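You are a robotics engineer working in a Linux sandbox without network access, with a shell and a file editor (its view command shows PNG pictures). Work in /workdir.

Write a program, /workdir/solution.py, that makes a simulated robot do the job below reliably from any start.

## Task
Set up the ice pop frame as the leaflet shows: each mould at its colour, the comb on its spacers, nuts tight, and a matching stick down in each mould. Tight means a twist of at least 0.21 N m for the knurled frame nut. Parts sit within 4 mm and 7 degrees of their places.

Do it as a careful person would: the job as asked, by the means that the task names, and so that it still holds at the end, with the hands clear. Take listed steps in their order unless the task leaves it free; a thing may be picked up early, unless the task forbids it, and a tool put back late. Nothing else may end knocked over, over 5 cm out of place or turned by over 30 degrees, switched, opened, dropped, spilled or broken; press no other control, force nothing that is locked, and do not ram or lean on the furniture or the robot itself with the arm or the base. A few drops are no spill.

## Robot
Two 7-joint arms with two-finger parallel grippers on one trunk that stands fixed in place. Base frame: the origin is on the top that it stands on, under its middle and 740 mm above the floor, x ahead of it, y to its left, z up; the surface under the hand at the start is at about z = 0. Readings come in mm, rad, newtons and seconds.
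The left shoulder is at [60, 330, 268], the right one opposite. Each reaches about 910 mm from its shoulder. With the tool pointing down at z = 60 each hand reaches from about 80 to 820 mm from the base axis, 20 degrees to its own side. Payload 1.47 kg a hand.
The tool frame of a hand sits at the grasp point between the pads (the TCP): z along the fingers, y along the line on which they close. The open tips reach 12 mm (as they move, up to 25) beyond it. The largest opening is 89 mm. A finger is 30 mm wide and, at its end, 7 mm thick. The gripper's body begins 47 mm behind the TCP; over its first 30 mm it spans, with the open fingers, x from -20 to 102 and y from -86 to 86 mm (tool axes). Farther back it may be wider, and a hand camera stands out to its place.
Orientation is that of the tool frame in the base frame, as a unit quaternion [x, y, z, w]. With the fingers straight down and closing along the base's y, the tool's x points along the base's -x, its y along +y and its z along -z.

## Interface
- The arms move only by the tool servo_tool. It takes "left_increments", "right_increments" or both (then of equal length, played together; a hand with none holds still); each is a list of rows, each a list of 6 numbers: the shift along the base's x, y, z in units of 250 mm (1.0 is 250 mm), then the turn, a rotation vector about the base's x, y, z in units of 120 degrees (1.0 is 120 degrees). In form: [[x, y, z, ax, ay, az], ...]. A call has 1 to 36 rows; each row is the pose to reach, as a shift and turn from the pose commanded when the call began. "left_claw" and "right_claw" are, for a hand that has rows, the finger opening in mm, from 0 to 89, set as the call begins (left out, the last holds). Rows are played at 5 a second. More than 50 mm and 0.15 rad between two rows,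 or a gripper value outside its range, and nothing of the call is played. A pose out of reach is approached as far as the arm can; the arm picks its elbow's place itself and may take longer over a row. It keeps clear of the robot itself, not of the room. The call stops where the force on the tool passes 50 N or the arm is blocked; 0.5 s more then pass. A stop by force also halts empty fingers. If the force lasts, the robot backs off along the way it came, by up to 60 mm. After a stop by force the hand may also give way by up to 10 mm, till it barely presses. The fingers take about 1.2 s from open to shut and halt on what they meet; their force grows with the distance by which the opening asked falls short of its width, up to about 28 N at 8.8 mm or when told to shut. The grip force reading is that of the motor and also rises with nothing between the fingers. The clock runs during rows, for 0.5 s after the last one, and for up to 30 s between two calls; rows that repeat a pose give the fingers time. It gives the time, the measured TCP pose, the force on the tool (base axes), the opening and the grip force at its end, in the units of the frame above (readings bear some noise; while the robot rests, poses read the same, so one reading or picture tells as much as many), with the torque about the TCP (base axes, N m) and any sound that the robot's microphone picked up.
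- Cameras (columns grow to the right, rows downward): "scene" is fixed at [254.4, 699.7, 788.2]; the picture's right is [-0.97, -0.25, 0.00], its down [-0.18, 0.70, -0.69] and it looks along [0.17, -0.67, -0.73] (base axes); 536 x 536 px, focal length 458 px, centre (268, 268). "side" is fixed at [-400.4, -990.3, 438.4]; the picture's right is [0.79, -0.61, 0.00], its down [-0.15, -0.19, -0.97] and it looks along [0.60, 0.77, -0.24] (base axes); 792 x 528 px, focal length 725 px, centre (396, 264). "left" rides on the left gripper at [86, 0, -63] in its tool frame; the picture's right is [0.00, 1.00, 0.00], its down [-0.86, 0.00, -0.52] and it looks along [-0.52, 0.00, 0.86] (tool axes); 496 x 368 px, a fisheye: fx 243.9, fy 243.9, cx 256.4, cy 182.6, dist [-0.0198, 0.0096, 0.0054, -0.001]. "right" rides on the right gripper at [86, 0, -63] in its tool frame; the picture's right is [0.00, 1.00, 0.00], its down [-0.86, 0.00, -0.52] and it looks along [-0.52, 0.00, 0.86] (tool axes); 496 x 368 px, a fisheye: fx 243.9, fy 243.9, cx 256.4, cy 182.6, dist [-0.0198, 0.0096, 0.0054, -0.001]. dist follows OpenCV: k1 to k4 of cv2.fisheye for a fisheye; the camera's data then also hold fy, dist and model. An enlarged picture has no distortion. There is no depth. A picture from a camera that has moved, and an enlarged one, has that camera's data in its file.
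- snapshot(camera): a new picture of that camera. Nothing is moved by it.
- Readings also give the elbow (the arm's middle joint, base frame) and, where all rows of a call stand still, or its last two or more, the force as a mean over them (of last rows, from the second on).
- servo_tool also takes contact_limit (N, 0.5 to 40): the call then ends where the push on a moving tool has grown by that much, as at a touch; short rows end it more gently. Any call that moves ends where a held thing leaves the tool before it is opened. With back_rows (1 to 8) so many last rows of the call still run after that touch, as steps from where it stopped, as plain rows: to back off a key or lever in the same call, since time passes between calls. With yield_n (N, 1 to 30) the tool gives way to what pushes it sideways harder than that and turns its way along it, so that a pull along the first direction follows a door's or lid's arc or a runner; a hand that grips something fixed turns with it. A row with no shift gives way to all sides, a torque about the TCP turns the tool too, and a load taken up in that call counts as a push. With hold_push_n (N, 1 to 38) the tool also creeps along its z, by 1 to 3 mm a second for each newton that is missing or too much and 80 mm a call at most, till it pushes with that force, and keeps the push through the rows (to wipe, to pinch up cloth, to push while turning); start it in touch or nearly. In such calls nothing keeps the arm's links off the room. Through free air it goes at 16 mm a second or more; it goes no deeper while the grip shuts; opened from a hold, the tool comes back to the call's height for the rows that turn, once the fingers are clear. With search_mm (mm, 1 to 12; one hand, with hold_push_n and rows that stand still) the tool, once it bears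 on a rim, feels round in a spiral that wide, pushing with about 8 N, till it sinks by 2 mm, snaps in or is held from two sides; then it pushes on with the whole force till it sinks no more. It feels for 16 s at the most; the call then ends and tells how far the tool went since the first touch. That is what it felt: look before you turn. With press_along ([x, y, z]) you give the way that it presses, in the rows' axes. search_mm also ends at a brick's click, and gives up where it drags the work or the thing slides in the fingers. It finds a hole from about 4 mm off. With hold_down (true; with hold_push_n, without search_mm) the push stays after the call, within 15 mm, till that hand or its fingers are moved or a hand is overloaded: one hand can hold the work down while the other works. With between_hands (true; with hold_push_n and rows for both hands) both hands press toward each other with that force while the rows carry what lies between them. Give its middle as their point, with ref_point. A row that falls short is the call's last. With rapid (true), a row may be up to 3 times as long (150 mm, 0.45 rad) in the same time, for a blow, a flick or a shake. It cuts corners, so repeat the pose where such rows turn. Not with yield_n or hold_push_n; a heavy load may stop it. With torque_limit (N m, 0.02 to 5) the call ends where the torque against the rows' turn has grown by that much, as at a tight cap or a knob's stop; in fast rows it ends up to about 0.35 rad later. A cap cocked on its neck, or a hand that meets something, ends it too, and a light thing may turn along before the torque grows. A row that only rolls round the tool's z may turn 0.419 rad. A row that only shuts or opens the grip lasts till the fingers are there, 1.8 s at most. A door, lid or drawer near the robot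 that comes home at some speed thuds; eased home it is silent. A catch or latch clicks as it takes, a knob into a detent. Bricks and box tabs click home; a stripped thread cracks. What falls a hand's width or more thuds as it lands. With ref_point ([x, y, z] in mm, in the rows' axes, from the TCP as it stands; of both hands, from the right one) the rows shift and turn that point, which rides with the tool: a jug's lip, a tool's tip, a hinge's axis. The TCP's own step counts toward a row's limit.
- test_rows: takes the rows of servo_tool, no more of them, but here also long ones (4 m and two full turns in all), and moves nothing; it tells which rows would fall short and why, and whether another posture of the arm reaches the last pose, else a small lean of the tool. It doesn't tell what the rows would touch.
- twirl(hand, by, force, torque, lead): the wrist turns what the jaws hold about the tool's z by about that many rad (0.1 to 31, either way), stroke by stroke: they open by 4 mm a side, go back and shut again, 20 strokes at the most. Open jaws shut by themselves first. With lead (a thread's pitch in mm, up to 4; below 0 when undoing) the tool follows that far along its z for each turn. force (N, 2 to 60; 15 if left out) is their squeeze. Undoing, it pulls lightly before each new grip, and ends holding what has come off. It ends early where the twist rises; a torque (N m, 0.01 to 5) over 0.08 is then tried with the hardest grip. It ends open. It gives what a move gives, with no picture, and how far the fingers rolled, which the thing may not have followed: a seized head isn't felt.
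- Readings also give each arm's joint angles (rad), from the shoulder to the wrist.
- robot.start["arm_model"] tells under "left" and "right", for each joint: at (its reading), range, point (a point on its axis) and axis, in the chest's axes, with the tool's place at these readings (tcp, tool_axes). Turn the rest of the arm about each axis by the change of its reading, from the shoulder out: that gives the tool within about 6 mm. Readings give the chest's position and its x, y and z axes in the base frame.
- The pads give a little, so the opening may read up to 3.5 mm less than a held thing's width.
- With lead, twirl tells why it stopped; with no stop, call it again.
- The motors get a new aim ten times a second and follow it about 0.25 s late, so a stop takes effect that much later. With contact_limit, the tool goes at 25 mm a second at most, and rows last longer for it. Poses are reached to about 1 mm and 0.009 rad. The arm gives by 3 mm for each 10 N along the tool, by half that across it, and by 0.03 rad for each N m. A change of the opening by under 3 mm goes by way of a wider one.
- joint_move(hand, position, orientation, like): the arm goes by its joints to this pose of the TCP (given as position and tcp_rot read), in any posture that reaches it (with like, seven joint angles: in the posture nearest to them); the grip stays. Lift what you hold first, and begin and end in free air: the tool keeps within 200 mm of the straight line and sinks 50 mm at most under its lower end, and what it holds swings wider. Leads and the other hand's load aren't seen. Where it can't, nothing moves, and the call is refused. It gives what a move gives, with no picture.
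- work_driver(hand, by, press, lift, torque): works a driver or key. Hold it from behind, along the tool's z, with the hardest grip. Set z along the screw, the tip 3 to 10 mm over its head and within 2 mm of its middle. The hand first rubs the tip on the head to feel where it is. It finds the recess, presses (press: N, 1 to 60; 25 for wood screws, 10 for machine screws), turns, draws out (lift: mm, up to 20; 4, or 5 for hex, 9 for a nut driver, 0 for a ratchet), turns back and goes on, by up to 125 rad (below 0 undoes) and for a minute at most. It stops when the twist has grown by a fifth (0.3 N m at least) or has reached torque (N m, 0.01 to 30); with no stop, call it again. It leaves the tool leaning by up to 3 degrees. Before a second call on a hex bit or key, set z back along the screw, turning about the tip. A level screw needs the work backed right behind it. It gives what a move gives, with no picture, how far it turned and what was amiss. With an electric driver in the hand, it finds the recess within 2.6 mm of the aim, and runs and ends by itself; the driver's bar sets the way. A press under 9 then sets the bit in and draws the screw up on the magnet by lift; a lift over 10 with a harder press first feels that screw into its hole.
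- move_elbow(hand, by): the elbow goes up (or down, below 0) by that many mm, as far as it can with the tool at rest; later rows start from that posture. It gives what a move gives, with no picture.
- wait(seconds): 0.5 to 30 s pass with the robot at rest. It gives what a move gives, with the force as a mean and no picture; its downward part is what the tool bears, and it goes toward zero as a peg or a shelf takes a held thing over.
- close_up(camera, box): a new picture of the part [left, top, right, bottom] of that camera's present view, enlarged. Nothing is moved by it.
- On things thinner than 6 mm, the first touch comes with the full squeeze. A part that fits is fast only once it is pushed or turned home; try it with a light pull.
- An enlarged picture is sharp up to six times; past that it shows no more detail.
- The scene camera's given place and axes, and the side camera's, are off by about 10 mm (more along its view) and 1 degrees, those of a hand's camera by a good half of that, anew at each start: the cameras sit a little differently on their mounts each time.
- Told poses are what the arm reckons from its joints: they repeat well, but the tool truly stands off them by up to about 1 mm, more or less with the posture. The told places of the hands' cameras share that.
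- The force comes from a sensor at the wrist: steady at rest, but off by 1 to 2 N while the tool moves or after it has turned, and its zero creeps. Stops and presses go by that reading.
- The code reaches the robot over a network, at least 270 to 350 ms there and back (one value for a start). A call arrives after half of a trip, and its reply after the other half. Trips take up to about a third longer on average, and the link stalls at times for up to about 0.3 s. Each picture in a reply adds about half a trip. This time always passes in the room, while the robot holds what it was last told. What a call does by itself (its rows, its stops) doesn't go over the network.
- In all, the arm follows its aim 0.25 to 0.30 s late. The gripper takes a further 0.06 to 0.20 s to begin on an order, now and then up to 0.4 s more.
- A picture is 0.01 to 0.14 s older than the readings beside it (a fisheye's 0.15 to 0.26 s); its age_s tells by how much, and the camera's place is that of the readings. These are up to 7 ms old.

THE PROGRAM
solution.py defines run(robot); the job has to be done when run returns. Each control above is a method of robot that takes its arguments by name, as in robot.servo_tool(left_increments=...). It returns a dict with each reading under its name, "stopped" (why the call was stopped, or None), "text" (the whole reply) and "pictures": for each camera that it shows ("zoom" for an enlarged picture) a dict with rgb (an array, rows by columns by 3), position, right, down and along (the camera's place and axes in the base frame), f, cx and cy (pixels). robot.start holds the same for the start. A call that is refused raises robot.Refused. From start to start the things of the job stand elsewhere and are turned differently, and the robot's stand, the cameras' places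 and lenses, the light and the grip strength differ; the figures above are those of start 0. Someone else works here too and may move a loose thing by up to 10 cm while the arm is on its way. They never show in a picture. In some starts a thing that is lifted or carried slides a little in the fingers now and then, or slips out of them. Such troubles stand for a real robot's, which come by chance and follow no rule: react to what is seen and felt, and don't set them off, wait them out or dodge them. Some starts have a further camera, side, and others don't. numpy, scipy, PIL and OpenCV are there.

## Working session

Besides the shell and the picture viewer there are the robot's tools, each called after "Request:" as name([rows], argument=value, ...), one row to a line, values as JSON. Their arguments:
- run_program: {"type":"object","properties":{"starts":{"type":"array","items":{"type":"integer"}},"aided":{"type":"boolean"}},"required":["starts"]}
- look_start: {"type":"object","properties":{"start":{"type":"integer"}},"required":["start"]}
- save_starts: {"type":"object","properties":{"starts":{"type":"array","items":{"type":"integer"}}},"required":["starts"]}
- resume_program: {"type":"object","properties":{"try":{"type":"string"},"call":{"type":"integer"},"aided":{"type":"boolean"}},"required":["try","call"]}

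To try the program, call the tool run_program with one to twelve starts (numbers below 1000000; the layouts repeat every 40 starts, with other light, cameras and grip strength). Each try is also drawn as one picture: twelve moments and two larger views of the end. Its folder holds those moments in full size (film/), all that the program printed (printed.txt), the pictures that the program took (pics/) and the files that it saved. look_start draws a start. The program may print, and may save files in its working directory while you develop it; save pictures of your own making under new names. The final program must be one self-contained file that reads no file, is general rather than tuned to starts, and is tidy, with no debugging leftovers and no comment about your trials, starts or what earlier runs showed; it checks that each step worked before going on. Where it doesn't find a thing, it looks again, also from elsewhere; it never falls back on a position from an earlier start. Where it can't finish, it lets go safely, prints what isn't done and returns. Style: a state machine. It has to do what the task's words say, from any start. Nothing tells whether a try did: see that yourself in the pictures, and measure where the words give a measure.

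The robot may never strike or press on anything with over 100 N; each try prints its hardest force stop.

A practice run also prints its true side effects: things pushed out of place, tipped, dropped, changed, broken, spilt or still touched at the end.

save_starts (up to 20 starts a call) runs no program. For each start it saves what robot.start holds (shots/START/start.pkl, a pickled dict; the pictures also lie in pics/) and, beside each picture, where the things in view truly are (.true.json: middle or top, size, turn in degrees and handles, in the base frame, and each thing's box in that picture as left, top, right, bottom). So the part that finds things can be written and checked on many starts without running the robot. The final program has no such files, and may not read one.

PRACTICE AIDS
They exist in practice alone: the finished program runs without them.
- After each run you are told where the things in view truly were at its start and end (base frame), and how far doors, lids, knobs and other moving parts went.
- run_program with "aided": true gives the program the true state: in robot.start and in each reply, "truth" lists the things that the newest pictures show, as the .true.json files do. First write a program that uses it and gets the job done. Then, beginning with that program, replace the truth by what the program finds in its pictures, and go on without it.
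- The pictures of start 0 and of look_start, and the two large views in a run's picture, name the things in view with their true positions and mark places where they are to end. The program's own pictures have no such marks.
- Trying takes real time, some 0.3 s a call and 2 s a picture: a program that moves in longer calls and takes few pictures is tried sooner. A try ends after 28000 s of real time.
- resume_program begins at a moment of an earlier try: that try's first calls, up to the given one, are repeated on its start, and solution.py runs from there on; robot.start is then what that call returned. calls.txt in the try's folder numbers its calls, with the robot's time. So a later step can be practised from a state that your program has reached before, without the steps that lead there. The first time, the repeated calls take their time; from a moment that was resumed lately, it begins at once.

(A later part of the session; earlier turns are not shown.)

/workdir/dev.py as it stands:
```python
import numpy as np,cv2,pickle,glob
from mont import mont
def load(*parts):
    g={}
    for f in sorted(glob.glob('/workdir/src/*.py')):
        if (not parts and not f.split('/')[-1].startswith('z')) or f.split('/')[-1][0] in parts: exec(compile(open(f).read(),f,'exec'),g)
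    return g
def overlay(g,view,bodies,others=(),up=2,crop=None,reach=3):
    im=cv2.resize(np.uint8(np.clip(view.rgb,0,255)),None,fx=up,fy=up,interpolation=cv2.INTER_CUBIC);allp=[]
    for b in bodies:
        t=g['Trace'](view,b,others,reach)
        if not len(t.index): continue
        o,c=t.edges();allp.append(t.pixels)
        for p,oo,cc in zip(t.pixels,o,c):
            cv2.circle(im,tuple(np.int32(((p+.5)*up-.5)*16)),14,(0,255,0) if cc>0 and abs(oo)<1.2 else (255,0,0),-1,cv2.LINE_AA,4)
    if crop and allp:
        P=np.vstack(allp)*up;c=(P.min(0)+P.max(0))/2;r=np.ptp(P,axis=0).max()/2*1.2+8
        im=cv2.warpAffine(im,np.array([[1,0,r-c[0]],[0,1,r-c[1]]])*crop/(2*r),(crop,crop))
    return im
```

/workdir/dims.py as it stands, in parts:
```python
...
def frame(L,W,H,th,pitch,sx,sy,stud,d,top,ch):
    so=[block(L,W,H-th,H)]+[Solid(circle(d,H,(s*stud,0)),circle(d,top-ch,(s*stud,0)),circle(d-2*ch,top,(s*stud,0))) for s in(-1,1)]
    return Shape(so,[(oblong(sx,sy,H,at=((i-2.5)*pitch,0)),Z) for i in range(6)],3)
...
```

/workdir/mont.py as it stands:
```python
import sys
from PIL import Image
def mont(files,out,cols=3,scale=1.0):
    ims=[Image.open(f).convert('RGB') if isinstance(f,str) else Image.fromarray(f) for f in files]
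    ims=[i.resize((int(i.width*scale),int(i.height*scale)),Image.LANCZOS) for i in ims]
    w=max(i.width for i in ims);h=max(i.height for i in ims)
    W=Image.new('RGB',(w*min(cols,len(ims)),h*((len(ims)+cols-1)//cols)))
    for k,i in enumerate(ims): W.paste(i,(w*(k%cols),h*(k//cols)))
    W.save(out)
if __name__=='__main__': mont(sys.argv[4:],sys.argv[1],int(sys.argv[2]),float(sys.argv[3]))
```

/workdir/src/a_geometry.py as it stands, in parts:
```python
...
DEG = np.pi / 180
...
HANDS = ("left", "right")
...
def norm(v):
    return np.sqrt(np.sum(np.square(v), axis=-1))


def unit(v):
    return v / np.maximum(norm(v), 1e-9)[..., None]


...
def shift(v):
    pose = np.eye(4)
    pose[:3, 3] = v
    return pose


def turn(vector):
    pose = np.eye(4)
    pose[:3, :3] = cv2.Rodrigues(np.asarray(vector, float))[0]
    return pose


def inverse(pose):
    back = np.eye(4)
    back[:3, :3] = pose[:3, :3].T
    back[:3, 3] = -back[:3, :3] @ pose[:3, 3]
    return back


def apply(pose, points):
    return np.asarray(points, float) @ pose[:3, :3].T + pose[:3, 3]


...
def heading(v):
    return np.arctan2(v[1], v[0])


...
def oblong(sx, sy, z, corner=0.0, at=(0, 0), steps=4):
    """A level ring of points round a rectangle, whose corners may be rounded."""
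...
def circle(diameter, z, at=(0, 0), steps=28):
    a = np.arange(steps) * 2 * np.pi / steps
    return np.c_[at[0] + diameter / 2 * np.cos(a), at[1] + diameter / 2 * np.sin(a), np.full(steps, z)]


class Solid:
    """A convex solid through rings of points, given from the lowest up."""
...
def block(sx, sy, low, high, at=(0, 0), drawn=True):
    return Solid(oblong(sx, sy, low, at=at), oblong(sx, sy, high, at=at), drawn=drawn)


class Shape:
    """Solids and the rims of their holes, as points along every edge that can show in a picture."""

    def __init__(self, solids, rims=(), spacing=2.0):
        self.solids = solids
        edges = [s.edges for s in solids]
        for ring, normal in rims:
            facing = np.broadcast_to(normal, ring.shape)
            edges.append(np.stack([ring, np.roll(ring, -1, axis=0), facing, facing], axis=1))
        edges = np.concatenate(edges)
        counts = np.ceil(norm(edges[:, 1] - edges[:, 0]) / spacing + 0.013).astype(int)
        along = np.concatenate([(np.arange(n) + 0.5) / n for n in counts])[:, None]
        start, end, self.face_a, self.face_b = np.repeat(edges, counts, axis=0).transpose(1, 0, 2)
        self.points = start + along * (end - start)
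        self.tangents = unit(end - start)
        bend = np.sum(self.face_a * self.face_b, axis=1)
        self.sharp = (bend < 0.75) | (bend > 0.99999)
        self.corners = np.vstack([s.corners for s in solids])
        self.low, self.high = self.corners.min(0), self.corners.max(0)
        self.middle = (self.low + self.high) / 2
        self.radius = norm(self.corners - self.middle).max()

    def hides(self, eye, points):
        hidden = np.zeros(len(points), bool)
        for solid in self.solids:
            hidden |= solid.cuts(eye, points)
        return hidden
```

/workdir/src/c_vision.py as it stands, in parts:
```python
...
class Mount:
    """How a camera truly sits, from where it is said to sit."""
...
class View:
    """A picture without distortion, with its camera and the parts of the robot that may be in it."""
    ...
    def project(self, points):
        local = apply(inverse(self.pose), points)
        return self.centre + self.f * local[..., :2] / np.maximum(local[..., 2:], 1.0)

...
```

View /workdir/v/a.png

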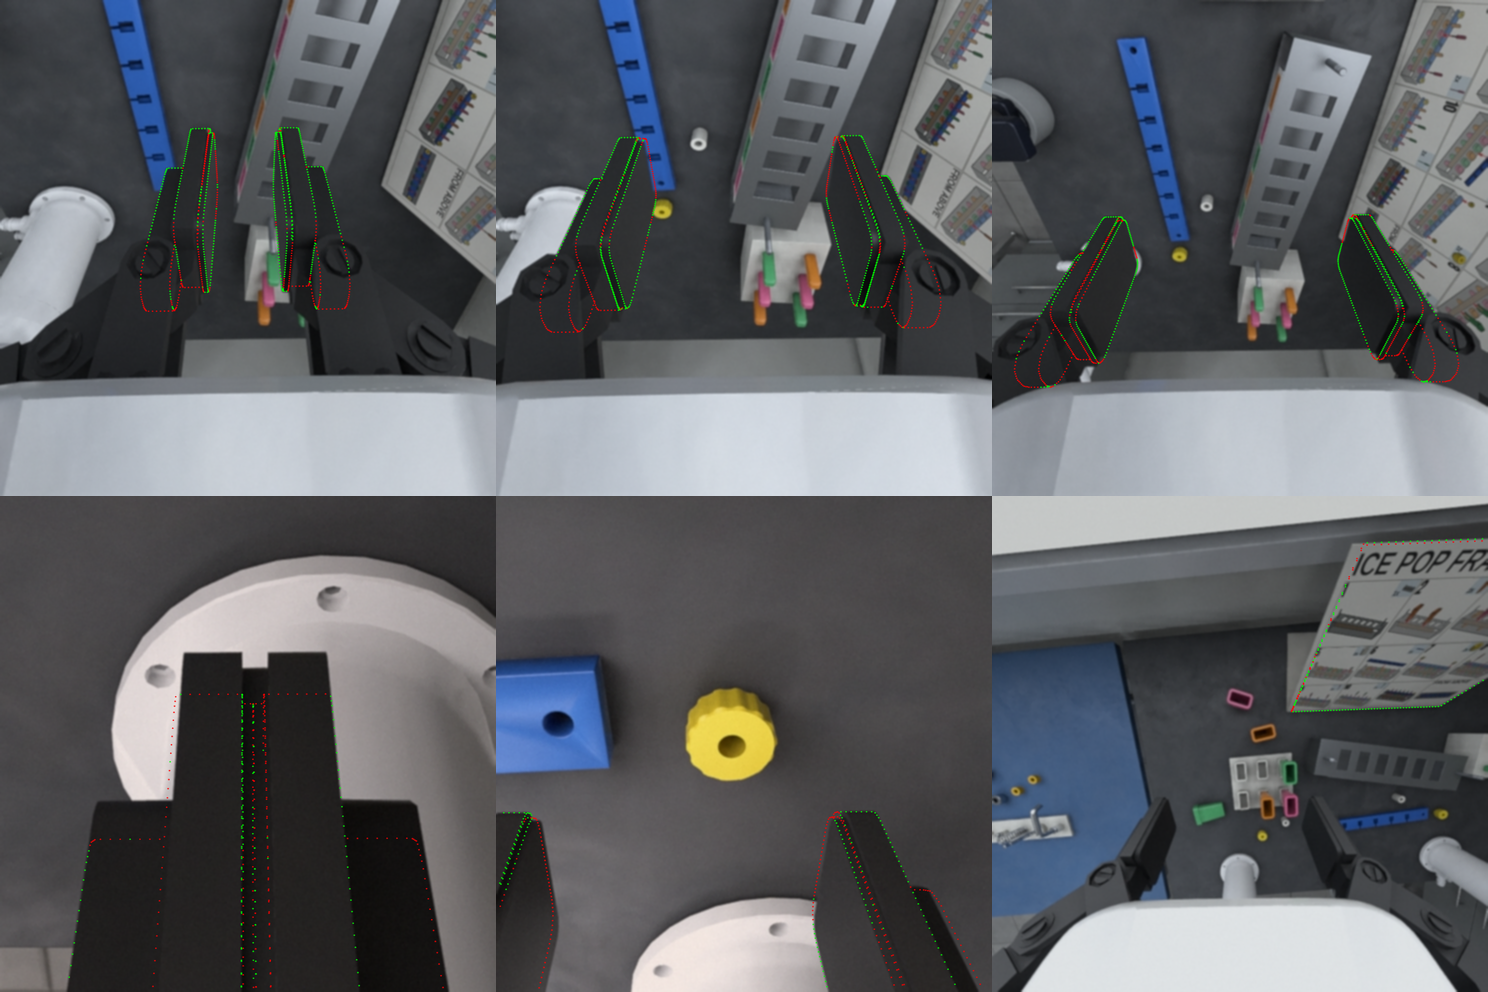

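```bash
cd /workdir
python3 - <<'E'
s=open('src/a_geometry.py').read()
s=s.replace('''    """Solids and the rims of their holes, as points along every edge that can show in a picture."""

    def __init__(self, solids, rims=(), spacing=2.0):
        self.solids = solids
        edges = [s.edges for s in solids]
        for ring, normal in rims:
            facing = np.broadcast_to(normal, ring.shape)
''','''    """Solids and the rims of their holes, as points along every edge that can show in a picture.

    A rim is a ring with the way that its face looks. The boxes stand for the shape when moves are planned.
    """

    def __init__(self, solids, rims=(), spacing=2.0, boxes=()):
        self.solids, self.boxes = solids, boxes
        edges = [s.edges for s in solids]
        for ring, normal in rims:
            facing = np.broadcast_to(normal, ring.shape)
''')
s=s.replace('''        self.sharp = (bend < 0.75) | (bend > 0.99999)
''','''        self.on_rim = np.all(self.face_a == self.face_b, axis=1)
        self.sharp = (bend < 0.75) | self.on_rim
''')
s=s.replace('''class Shape:
''','''def box(sx, sy, low, high, at=(0, 0), corner=0.0, pose=np.eye(4)):
    """A box for planning: its pose, its half sizes and the radius of its upright corners."""
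    return pose @ shift([*at, (low + high) / 2]), np.array([sx, sy, high - low]) / 2, corner


class Shape:
''')
open('src/a_geometry.py','w').write(s)
E
cat > src/b_models.py <<'E'


# ---------------------------------------------------------------- the things of the job

SLOTS = (np.arange(6) - 2.5) * 48
STUDS = (-170.0, 170.0)
PLATE_TOP, STUD_TOP = 80.0, 130.0
RIM_FOOT, MOULD_TOP = 70.0, 84.0
SPACER_TOP, COMB_TOP, NUT_TOP = 22.0, 12.0, 18.0
BLADE_TOP, STICK_TOP = 71.0, 116.0
CUPS = [(60 * i, 43 * j) for i in (-1, 0, 1) for j in (-1, 1)]
TABLE_SIZE = np.array([812.0, 1287.0])

FRAME = Shape(
    [block(372, 90, 77, PLATE_TOP), block(296, 2, 54, 79, (0, -46), drawn=False)]
    + [block(3, 90, 0, 77, (x, 0), drawn=False) for x in (-184.5, 184.5)]
    + [block(372, 90, 0, 4, drawn=False)]
    + [Solid(circle(7.9, PLATE_TOP, (x, 0)), circle(7.9, STUD_TOP - 0.9, (x, 0)), circle(6.1, STUD_TOP, (x, 0)))
       for x in STUDS],
    [(oblong(27.6, 51.6, PLATE_TOP, at=(x, 0)), Z) for x in SLOTS]
    + [(oblong(27.6, 51.6, 77, at=(x, 0)), np.array([-Y, X, Y, -X])) for x in SLOTS],
    spacing=2.5,
    boxes=[box(372, 93, 0, PLATE_TOP)] + [box(8, 8, PLATE_TOP, STUD_TOP, (x, 0), 4) for x in STUDS])
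MOULD = Shape(
    [Solid(oblong(32, 56, RIM_FOOT, 8), oblong(32, 56, MOULD_TOP, 8)),
     Solid(oblong(19, 43, 0, 6), oblong(26, 50, RIM_FOOT, 7))],
    [(oblong(21.6, 45.6, MOULD_TOP, 4), Z)],
    boxes=[box(32, 56, RIM_FOOT, MOULD_TOP, corner=8), box(24, 48, 0, RIM_FOOT, corner=6)])
SPACER = Shape(
    [Solid(circle(20, 0), circle(20, SPACER_TOP))], [(circle(11.6, SPACER_TOP), Z), (circle(11.6, 0), -Z)],
    spacing=1.5, boxes=[box(20, 20, 0, SPACER_TOP, corner=10)])
COMB = Shape(
    [block(368, 36, 0, COMB_TOP)],
    [(oblong(13, 17, COMB_TOP, at=(x, 0)), Z) for x in SLOTS] + [(circle(9.5, COMB_TOP, (x, 0)), Z) for x in STUDS]
    + [(oblong(4, 9.5, COMB_TOP, at=(x, -13.25)), Z) for x in SLOTS],
    spacing=2.5, boxes=[box(368, 36, 0, COMB_TOP)])
NUT = Shape(
    [Solid(circle(27.6, 6), circle(27.6, NUT_TOP - 0.3)), Solid(circle(18, 0), circle(18, 6))],
    [(circle(8.4, NUT_TOP), Z)],
    spacing=1.6, boxes=[box(28, 28, 6, NUT_TOP, corner=14), box(18, 18, 0, 6, corner=9)])
STICK = Shape(
    [Solid(oblong(12, 16, BLADE_TOP, 3, steps=2), oblong(12, 16, STICK_TOP - 3, 3, steps=2),
           oblong(9, 12, STICK_TOP, 3, steps=2)),
     Solid(oblong(1, 8, 0), oblong(3, 10, 6), oblong(3, 10, BLADE_TOP))],
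    spacing=1.5, boxes=[box(12, 16, BLADE_TOP, STICK_TOP, corner=3), box(3, 10, 0, BLADE_TOP)])
RACK = Shape(
    [block(180, 160, 0, 5.5)] + [block(30, 54, 5.5, 29, at, drawn=False) for at in CUPS],
    [(oblong(sx, sy, 29, corner, at, 1), Z) for at in CUPS for sx, sy, corner in ((23, 47, 3), (30.4, 54.6, 4))],
    spacing=6, boxes=[box(180, 160, 0, 6)] + [box(31, 55, 0, 29, at, 5) for at in CUPS])
HOLDER = Shape([block(150, 110, 0, 74)], spacing=5, boxes=[box(151, 111, 0, 75)])
LEAFLET = Shape(
    [Solid(oblong(408, 2, 6), oblong(408, 2, 264, at=(0, 152))), block(408, 195, 0, 3, (0, 97), drawn=False)],
    spacing=10,
    boxes=[box(410, 60, 0, 305, (0, 27), pose=turn(X * -30.5 * DEG)), box(410, 200, 0, 5, (0, 98)),
           box(410, 100, 0, 170, (0, 150))])
TABLE = Shape([block(*TABLE_SIZE, -1, 0)], spacing=15)


def tip_reach(opening):
    """How far the finger tips reach beyond the TCP."""
    return np.sqrt(55 ** 2 - ((opening - 18) / 2) ** 2) - 30


def finger_layer(width, start, end, inner, outer, corner, drawn=True):
    rings = [oblong(width, end - start, depth, corner, (0, (start + end) / 2), 3) for depth in (inner, outer)]
    return Solid(*[apply(turn(X * -np.pi / 2), ring) for ring in rings], drawn=drawn)


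FINGER = Shape([finger_layer(29, 0.7, 40, 0, 1.5, 4.5), finger_layer(30, 0, 40, 1.5, 7.3, 4.5),
                finger_layer(16, 10, 55, 7.3, 13.8, 6)], spacing=1.5)
KNUCKLE = Shape([Solid(oblong(28, 60, -85, at=(0, 14)), oblong(28, 52, -66, at=(0, 18)),
                       oblong(28, 18, -39, at=(0, 7)))], spacing=50)
PALM = Shape([Solid(oblong(66, 90, -135), oblong(44, 100, -47))], spacing=50)


def finger_poses(opening):
    return [turn(Z * side) @ shift([0, opening / 2, tip_reach(opening)]) for side in (0, np.pi)]


FINGER_BALLS = np.array(
    [[x, 3.7, z, 3.7] for x in (-11.3, -3.8, 3.8, 11.3) for z in (-3.7, -10)]
    + [[x, 3.7, z, 3.7] for x in (-11.3, 11.3) for z in (-17, -24, -31, -37)]
    + [[x, 9, z, 5] for x in (-3.3, 3.3) for z in (-15, -23, -31)]
    + [[0, 7, -47, 13], [0, 21, -56, 9], [0, 33, -69, 10]])
PALM_BALLS = np.array(
    [[0, y, -67, 22] for y in (-29, -10, 10, 29)] + [[0, y, -98, 29] for y in (-18, 18)]
    + [[-38, 0, -92, 20], [-38, 0, -112, 20], [86, 0, -63, 20], [62, 0, -80, 9], [45, 0, -91, 9]]
    + [[0, 0, z, 43] for z in (-135, -170, -205, -245)])


def hand_balls(opening):
    """Balls (x, y, z, radius) that cover a hand, in the tool frame."""
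    return np.vstack([move_balls(pose, FINGER_BALLS) for pose in finger_poses(opening)] + [PALM_BALLS])


def move_balls(pose, balls):
    return np.c_[apply(pose, balls[:, :3]), balls[:, 3]]


def shape_balls(shape):
    """Balls that cover a shape's boxes."""
    balls = []
    for pose, half, _ in shape.boxes:
        counts = np.ceil(half / 9.5).astype(int)
        cells = itertools.product(*[(2 * np.arange(n) + 1 - n) / n for n in counts])
        balls += [[*apply(pose, half * cell), 0.85 * norm(half / counts)] for cell in cells]
    return np.array(balls)
E
cat > src/e_arm.py <<'E'


# ---------------------------------------------------------------- the arms' kinematics

class Linkage:
    """One arm's joints: where they put the tool and the links, and which angles reach a pose."""

    def __init__(self, model, chest):
        self.told = np.array(model["at"])
        self.low, self.high = np.array(model["range"]).T
        self.points = apply(chest, model["point"])
        self.axes = unit(np.array(model["axis"]) @ chest[:3, :3].T)
        self.tool = shift(apply(chest, model["tcp"]))
        self.tool[:3, :3] = Rotation.from_matrix(chest[:3, :3] @ np.array(model["tool_axes"]).T).as_matrix()
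        self.cross = np.array([np.cross(np.eye(3), axis) for axis in self.axes])
        self.shoulder = self.points[0]
        self.sense = np.sign(self.axes[0, 2])

    def forward(self, joints):
        """The tool's pose, and a point on and the direction of each joint's axis."""
        change = (joints - self.told)[:, None, None]
        steps = np.tile(np.eye(4), (7, 1, 1))
        steps[:, :3, :3] += np.sin(change) * self.cross + (1 - np.cos(change)) * self.cross @ self.cross
        steps[:, :3, 3] = self.points - np.einsum("kij,kj->ki", steps[:, :3, :3], self.points)
        links = np.array(list(itertools.accumulate(steps, np.matmul)))
        points = np.einsum("kij,kj->ki", links[:, :3, :3], self.points) + links[:, :3, 3]
        return links[-1] @ self.tool, points, np.einsum("kij,kj->ki", links[:, :3, :3], self.axes)

    def follow(self, joints, pose, swivel=1.0):
        """The angles that reach this pose by the least change, or None. Without swivel the elbow keeps its side."""
        share = np.array([1, 1, swivel, 1, 1, 1, 1])
        for _ in range(25):
            tool, points, axes = self.forward(joints)
            error = np.r_[(pose[:3, 3] - tool[:3, 3]) / 300, cv2.Rodrigues(pose[:3, :3] @ tool[:3, :3].T)[0][:, 0]]
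            if np.abs(error).max() < 1e-3:
                inside = np.all((joints > self.low + 0.04) & (joints < self.high - 0.04))
                return joints if inside and norm(points[4] - points[1]) < 643 else None
            rates = np.r_[np.cross(axes, tool[:3, 3] - points).T / 300, axes.T] * share
            step = share * (rates.T @ np.linalg.solve(rates @ rates.T + 5e-4 * np.eye(6), error))
            joints = joints + step * min(1, 0.5 / np.abs(step).max())
        return None

    def posture(self, pose):
        """The angles for this pose with the elbow straight up, or None."""
        out = apply(pose, [0, 0, -247]) - self.shoulder
        if not 140 < norm(out) < 725:
            return None
        far = norm(out[:2])
        shoulder, elbow = np.interp(far, [190, 400, 720], [-1.1, 0, 1.1]), np.interp(far, [190, 400, 720], [3, 2.4, 0.8])
        joints = np.array([self.sense * heading(out), shoulder, 0, elbow, 0, np.pi - shoulder - elbow, 0])
        rest = self.forward(joints)[0][:3, :3].T @ pose[:3, :3]
        joints[6] = self.sense * np.arctan2(rest[1, 0] - rest[0, 1], rest[0, 0] + rest[1, 1])
        joints = self.follow(joints, pose, swivel=0.0)
        return joints if joints is not None and abs(joints[6]) < 2.85 and abs(joints[4]) < 2.2 else None

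    def balls(self, joints):
        """Balls that cover the moving links, from the upper arm to the wrist."""
        _, p, a = self.forward(joints)
        up, out = a[2] * self.sense, a[4] * self.sense
        return np.array([[*centre, radius] for centre, radius in [
            (p[1] + 58 * a[1], 58), (p[1] + 70 * up + 55 * a[1], 55), (p[1] + 135 * up + 20 * a[1], 58),
            (p[1] + 200 * up, 50), (p[2] - 45 * up, 52), (p[3] - 10 * a[3], 52), (p[3] + 55 * a[3], 50),
            (p[4] - 275 * out + 45 * a[3], 55), (p[4] - 210 * out + 10 * a[3], 52), (p[4] - 155 * out, 45),
            (p[4] - 105 * out, 45), (p[4] - 55 * out, 48), (p[4] - 15 * a[5], 48), (p[4] + 35 * a[5], 45)]])

    def column(self):
        return np.array([[*self.shoulder[:2], z, 50] for z in range(25, 280, 35)])
E
cat > d5.py <<'E'
from dev import *
g=load('a','b','c','e');globals().update(g)
out=[]
for s,c in((0,'side'),(39,'scene'),(26,'scene'),(1,'scene'),(3,'scene'),(21,'side')):
    d=pickle.load(open(f'shots/{s}/start.pkl','rb'));v=View(d['pictures'][c],Mount());im=d['pictures'][c]['rgb'].copy();m=np.zeros(im.shape[:2],np.uint8)
    for h in HANDS:
        L=Linkage(d['arm_model'][h],shift(d['chest position']));q=np.array(d[h+'_joint angles'])
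        B=np.vstack([L.balls(q),L.column(),move_balls(L.forward(q)[0],hand_balls(89))]);m=np.zeros(im.shape[:2],np.uint8)
        if h=='left': B=np.vstack([B,[[-10,0,30,55],[-30,0,80,50],[-90,0,90,35]],[[-30-.1*z,0,z,25] for z in range(120,800,40)]])
        S=unit(np.random.randn(300,3))
        for b in B:
            if apply(inverse(v.pose),b[:3])[2]>b[3]+30: cv2.fillConvexPoly(m,cv2.convexHull(np.int32(v.project(b[:3]+S*b[3]))),1)
        cv2.drawContours(im,cv2.findContours(m,cv2.RETR_LIST,1)[0],-1,(255,0,0) if h=='left' else (0,0,255),1)
    out.append(im[:,:536])
mont(out,'v/a.png',3,.9)
E
python3 d5.py
```

```text
(no output)
```

View /workdir/v/a.png

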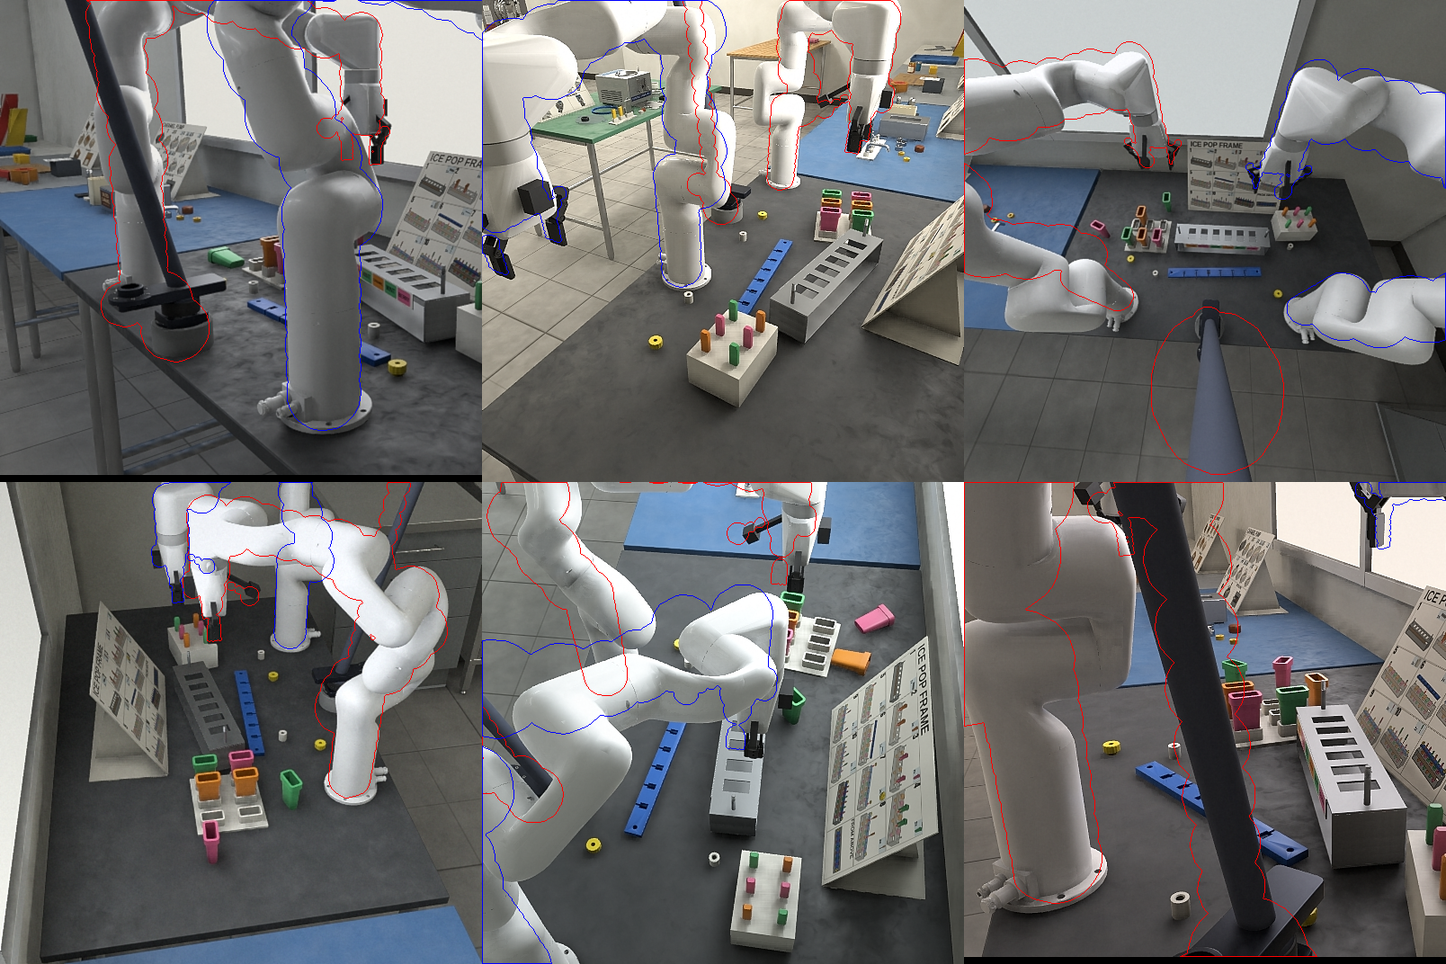

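```bash
cd /workdir && ls && wc -l src/* && cat src/a_geometry.py
```

```text
bev.py
d2.py
d3.py
d4.py
d5.py
dev.py
dims.py
exp
lay.py
mont.py
pics
runs
shots
solution.py
src
start0
v
  174 src/a_geometry.py
  107 src/b_models.py
  252 src/c_vision.py
   67 src/e_arm.py
  600 total
"""Sets up the ice pop frame in the leaflet's order: moulds, spacers, comb, nuts, sticks.

Every thing is found by fitting its shape to pictures from the hand cameras. Lengths are in mm,
angles in rad, and a pose is a 4 x 4 matrix in the base frame unless its name says otherwise.
"""
import itertools

import cv2
import numpy as np
from scipy import fft, ndimage
from scipy.spatial.transform import Rotation

DEG = np.pi / 180
X, Y, Z = np.eye(3)
HANDS = ("left", "right")


# ---------------------------------------------------------------- geometry

def norm(v):
    return np.sqrt(np.sum(np.square(v), axis=-1))


def unit(v):
    return v / np.maximum(norm(v), 1e-9)[..., None]


def wrap(angle):
    return (angle + np.pi) % (2 * np.pi) - np.pi


def shift(v):
    pose = np.eye(4)
    pose[:3, 3] = v
    return pose


def turn(vector):
    pose = np.eye(4)
    pose[:3, :3] = cv2.Rodrigues(np.asarray(vector, float))[0]
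    return pose


def inverse(pose):
    back = np.eye(4)
    back[:3, :3] = pose[:3, :3].T
    back[:3, 3] = -back[:3, :3] @ pose[:3, 3]
    return back


def apply(pose, points):
    return np.asarray(points, float) @ pose[:3, :3].T + pose[:3, 3]


def flat(x, y, yaw, z=0.0):
    return shift([x, y, z]) @ turn(Z * yaw)


def heading(v):
    return np.arctan2(v[1], v[0])


def turn_between(a, b):
    """The rotation vector, in base axes, that takes pose a to pose b."""
    return Rotation.from_matrix(b[:3, :3] @ a[:3, :3].T).as_rotvec()


def lean_between(u, v):
    """The shortest rotation vector that takes direction u to direction v."""
    axis = np.cross(u, v)
    if norm(axis) < 1e-6:
        axis = np.cross(u, Y if abs(u[1]) < 0.9 else X)
    return unit(axis) * np.arccos(np.clip(u @ v, -1, 1))


def about(point, vector):
    return shift(point) @ turn(vector) @ shift(-np.asarray(point))


def tilt_of(pose):
    return np.arccos(np.clip(pose[2, 2], -1, 1))


# ---------------------------------------------------------------- shapes

def oblong(sx, sy, z, corner=0.0, at=(0, 0), steps=4):
    """A level ring of points round a rectangle, whose corners may be rounded."""
    ring = []
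    for k, (u, v) in enumerate([(1, 1), (-1, 1), (-1, -1), (1, -1)]):
        for a in (k + np.linspace(0, 1, steps + 1 if corner else 1)) * np.pi / 2:
            ring.append([at[0] + u * (sx / 2 - corner) + corner * np.cos(a),
                         at[1] + v * (sy / 2 - corner) + corner * np.sin(a), z])
    return np.array(ring)


def circle(diameter, z, at=(0, 0), steps=28):
    a = np.arange(steps) * 2 * np.pi / steps
    return np.c_[at[0] + diameter / 2 * np.cos(a), at[1] + diameter / 2 * np.sin(a), np.full(steps, z)]


class Solid:
    """A convex solid through rings of points, given from the lowest up."""

    def __init__(self, *rings, drawn=True):
        rings = np.array(rings)
        after = np.roll(rings, -1, axis=1)
        sides = unit(np.cross(after[:-1] - rings[:-1], rings[1:] - rings[:-1]))
        top = unit(np.cross(rings[0], after[0]).sum(0))
        caps = np.broadcast_to(top, rings[:1].shape)
        faces = np.concatenate([-caps, sides, caps])
        level = np.stack([rings, after, faces[:-1], faces[1:]], axis=2)
        rising = np.stack([rings[:-1], rings[1:], sides, np.roll(sides, 1, axis=1)], axis=2)
        edges = np.concatenate([level, rising]).reshape(-1, 4, 3)
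        self.edges = edges if drawn else edges[:0]
        self.corners = rings.reshape(-1, 3)
        self.normals = np.vstack([sides.reshape(-1, 3), -top, top])
        on_face = np.vstack([rings[:-1].reshape(-1, 3), rings[0, 0], rings[-1, 0]])
        self.offsets = np.sum(self.normals * on_face, axis=1)
        self.middle = self.corners.mean(0)
        self.radius = norm(self.corners - self.middle).max()

    def cuts(self, eye, points):
        """Which of the lines from the eye to these points pass through the solid."""
        rays = points - eye
        along = np.clip(rays @ (self.middle - eye) / np.sum(rays * rays, axis=1), 0, 1)
        near = norm(eye + rays * along[:, None] - self.middle) < self.radius
        if near.any():
            slope = rays[near] @ self.normals.T
            slope[slope == 0] = 1e-9
            at = (self.offsets - 0.2 - self.normals @ eye) / slope
            near[near] = np.where(slope < 0, at, 0).max(1) < np.minimum(np.where(slope > 0, at, 1).min(1), 1)
        return near


def block(sx, sy, low, high, at=(0, 0), drawn=True):
    return Solid(oblong(sx, sy, low, at=at), oblong(sx, sy, high, at=at), drawn=drawn)


def box(sx, sy, low, high, at=(0, 0), corner=0.0, pose=np.eye(4)):
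    """A box for planning: its pose, its half sizes and the radius of its upright corners."""
    return pose @ shift([*at, (low + high) / 2]), np.array([sx, sy, high - low]) / 2, corner


class Shape:
    """Solids and the rims of their holes, as points along every edge that can show in a picture.

    A rim is a ring with the way that its face looks. The boxes stand for the shape when moves are planned.
    """

    def __init__(self, solids, rims=(), spacing=2.0, boxes=()):
        self.solids, self.boxes = solids, boxes
        edges = [s.edges for s in solids]
        for ring, normal in rims:
            facing = np.broadcast_to(normal, ring.shape)
            edges.append(np.stack([ring, np.roll(ring, -1, axis=0), facing, facing], axis=1))
        edges = np.concatenate(edges)
        counts = np.ceil(norm(edges[:, 1] - edges[:, 0]) / spacing + 0.013).astype(int)
        along = np.concatenate([(np.arange(n) + 0.5) / n for n in counts])[:, None]
        start, end, self.face_a, self.face_b = np.repeat(edges, counts, axis=0).transpose(1, 0, 2)
        self.points = start + along * (end - start)
        self.tangents = unit(end - start)
        bend = np.sum(self.face_a * self.face_b, axis=1)
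        self.on_rim = np.all(self.face_a == self.face_b, axis=1)
        self.sharp = (bend < 0.75) | self.on_rim
        self.corners = np.vstack([s.corners for s in solids])
        self.low, self.high = self.corners.min(0), self.corners.max(0)
        self.middle = (self.low + self.high) / 2
        self.radius = norm(self.corners - self.middle).max()

    def hides(self, eye, points):
        hidden = np.zeros(len(points), bool)
        for solid in self.solids:
            hidden |= solid.cuts(eye, points)
        return hidden
```

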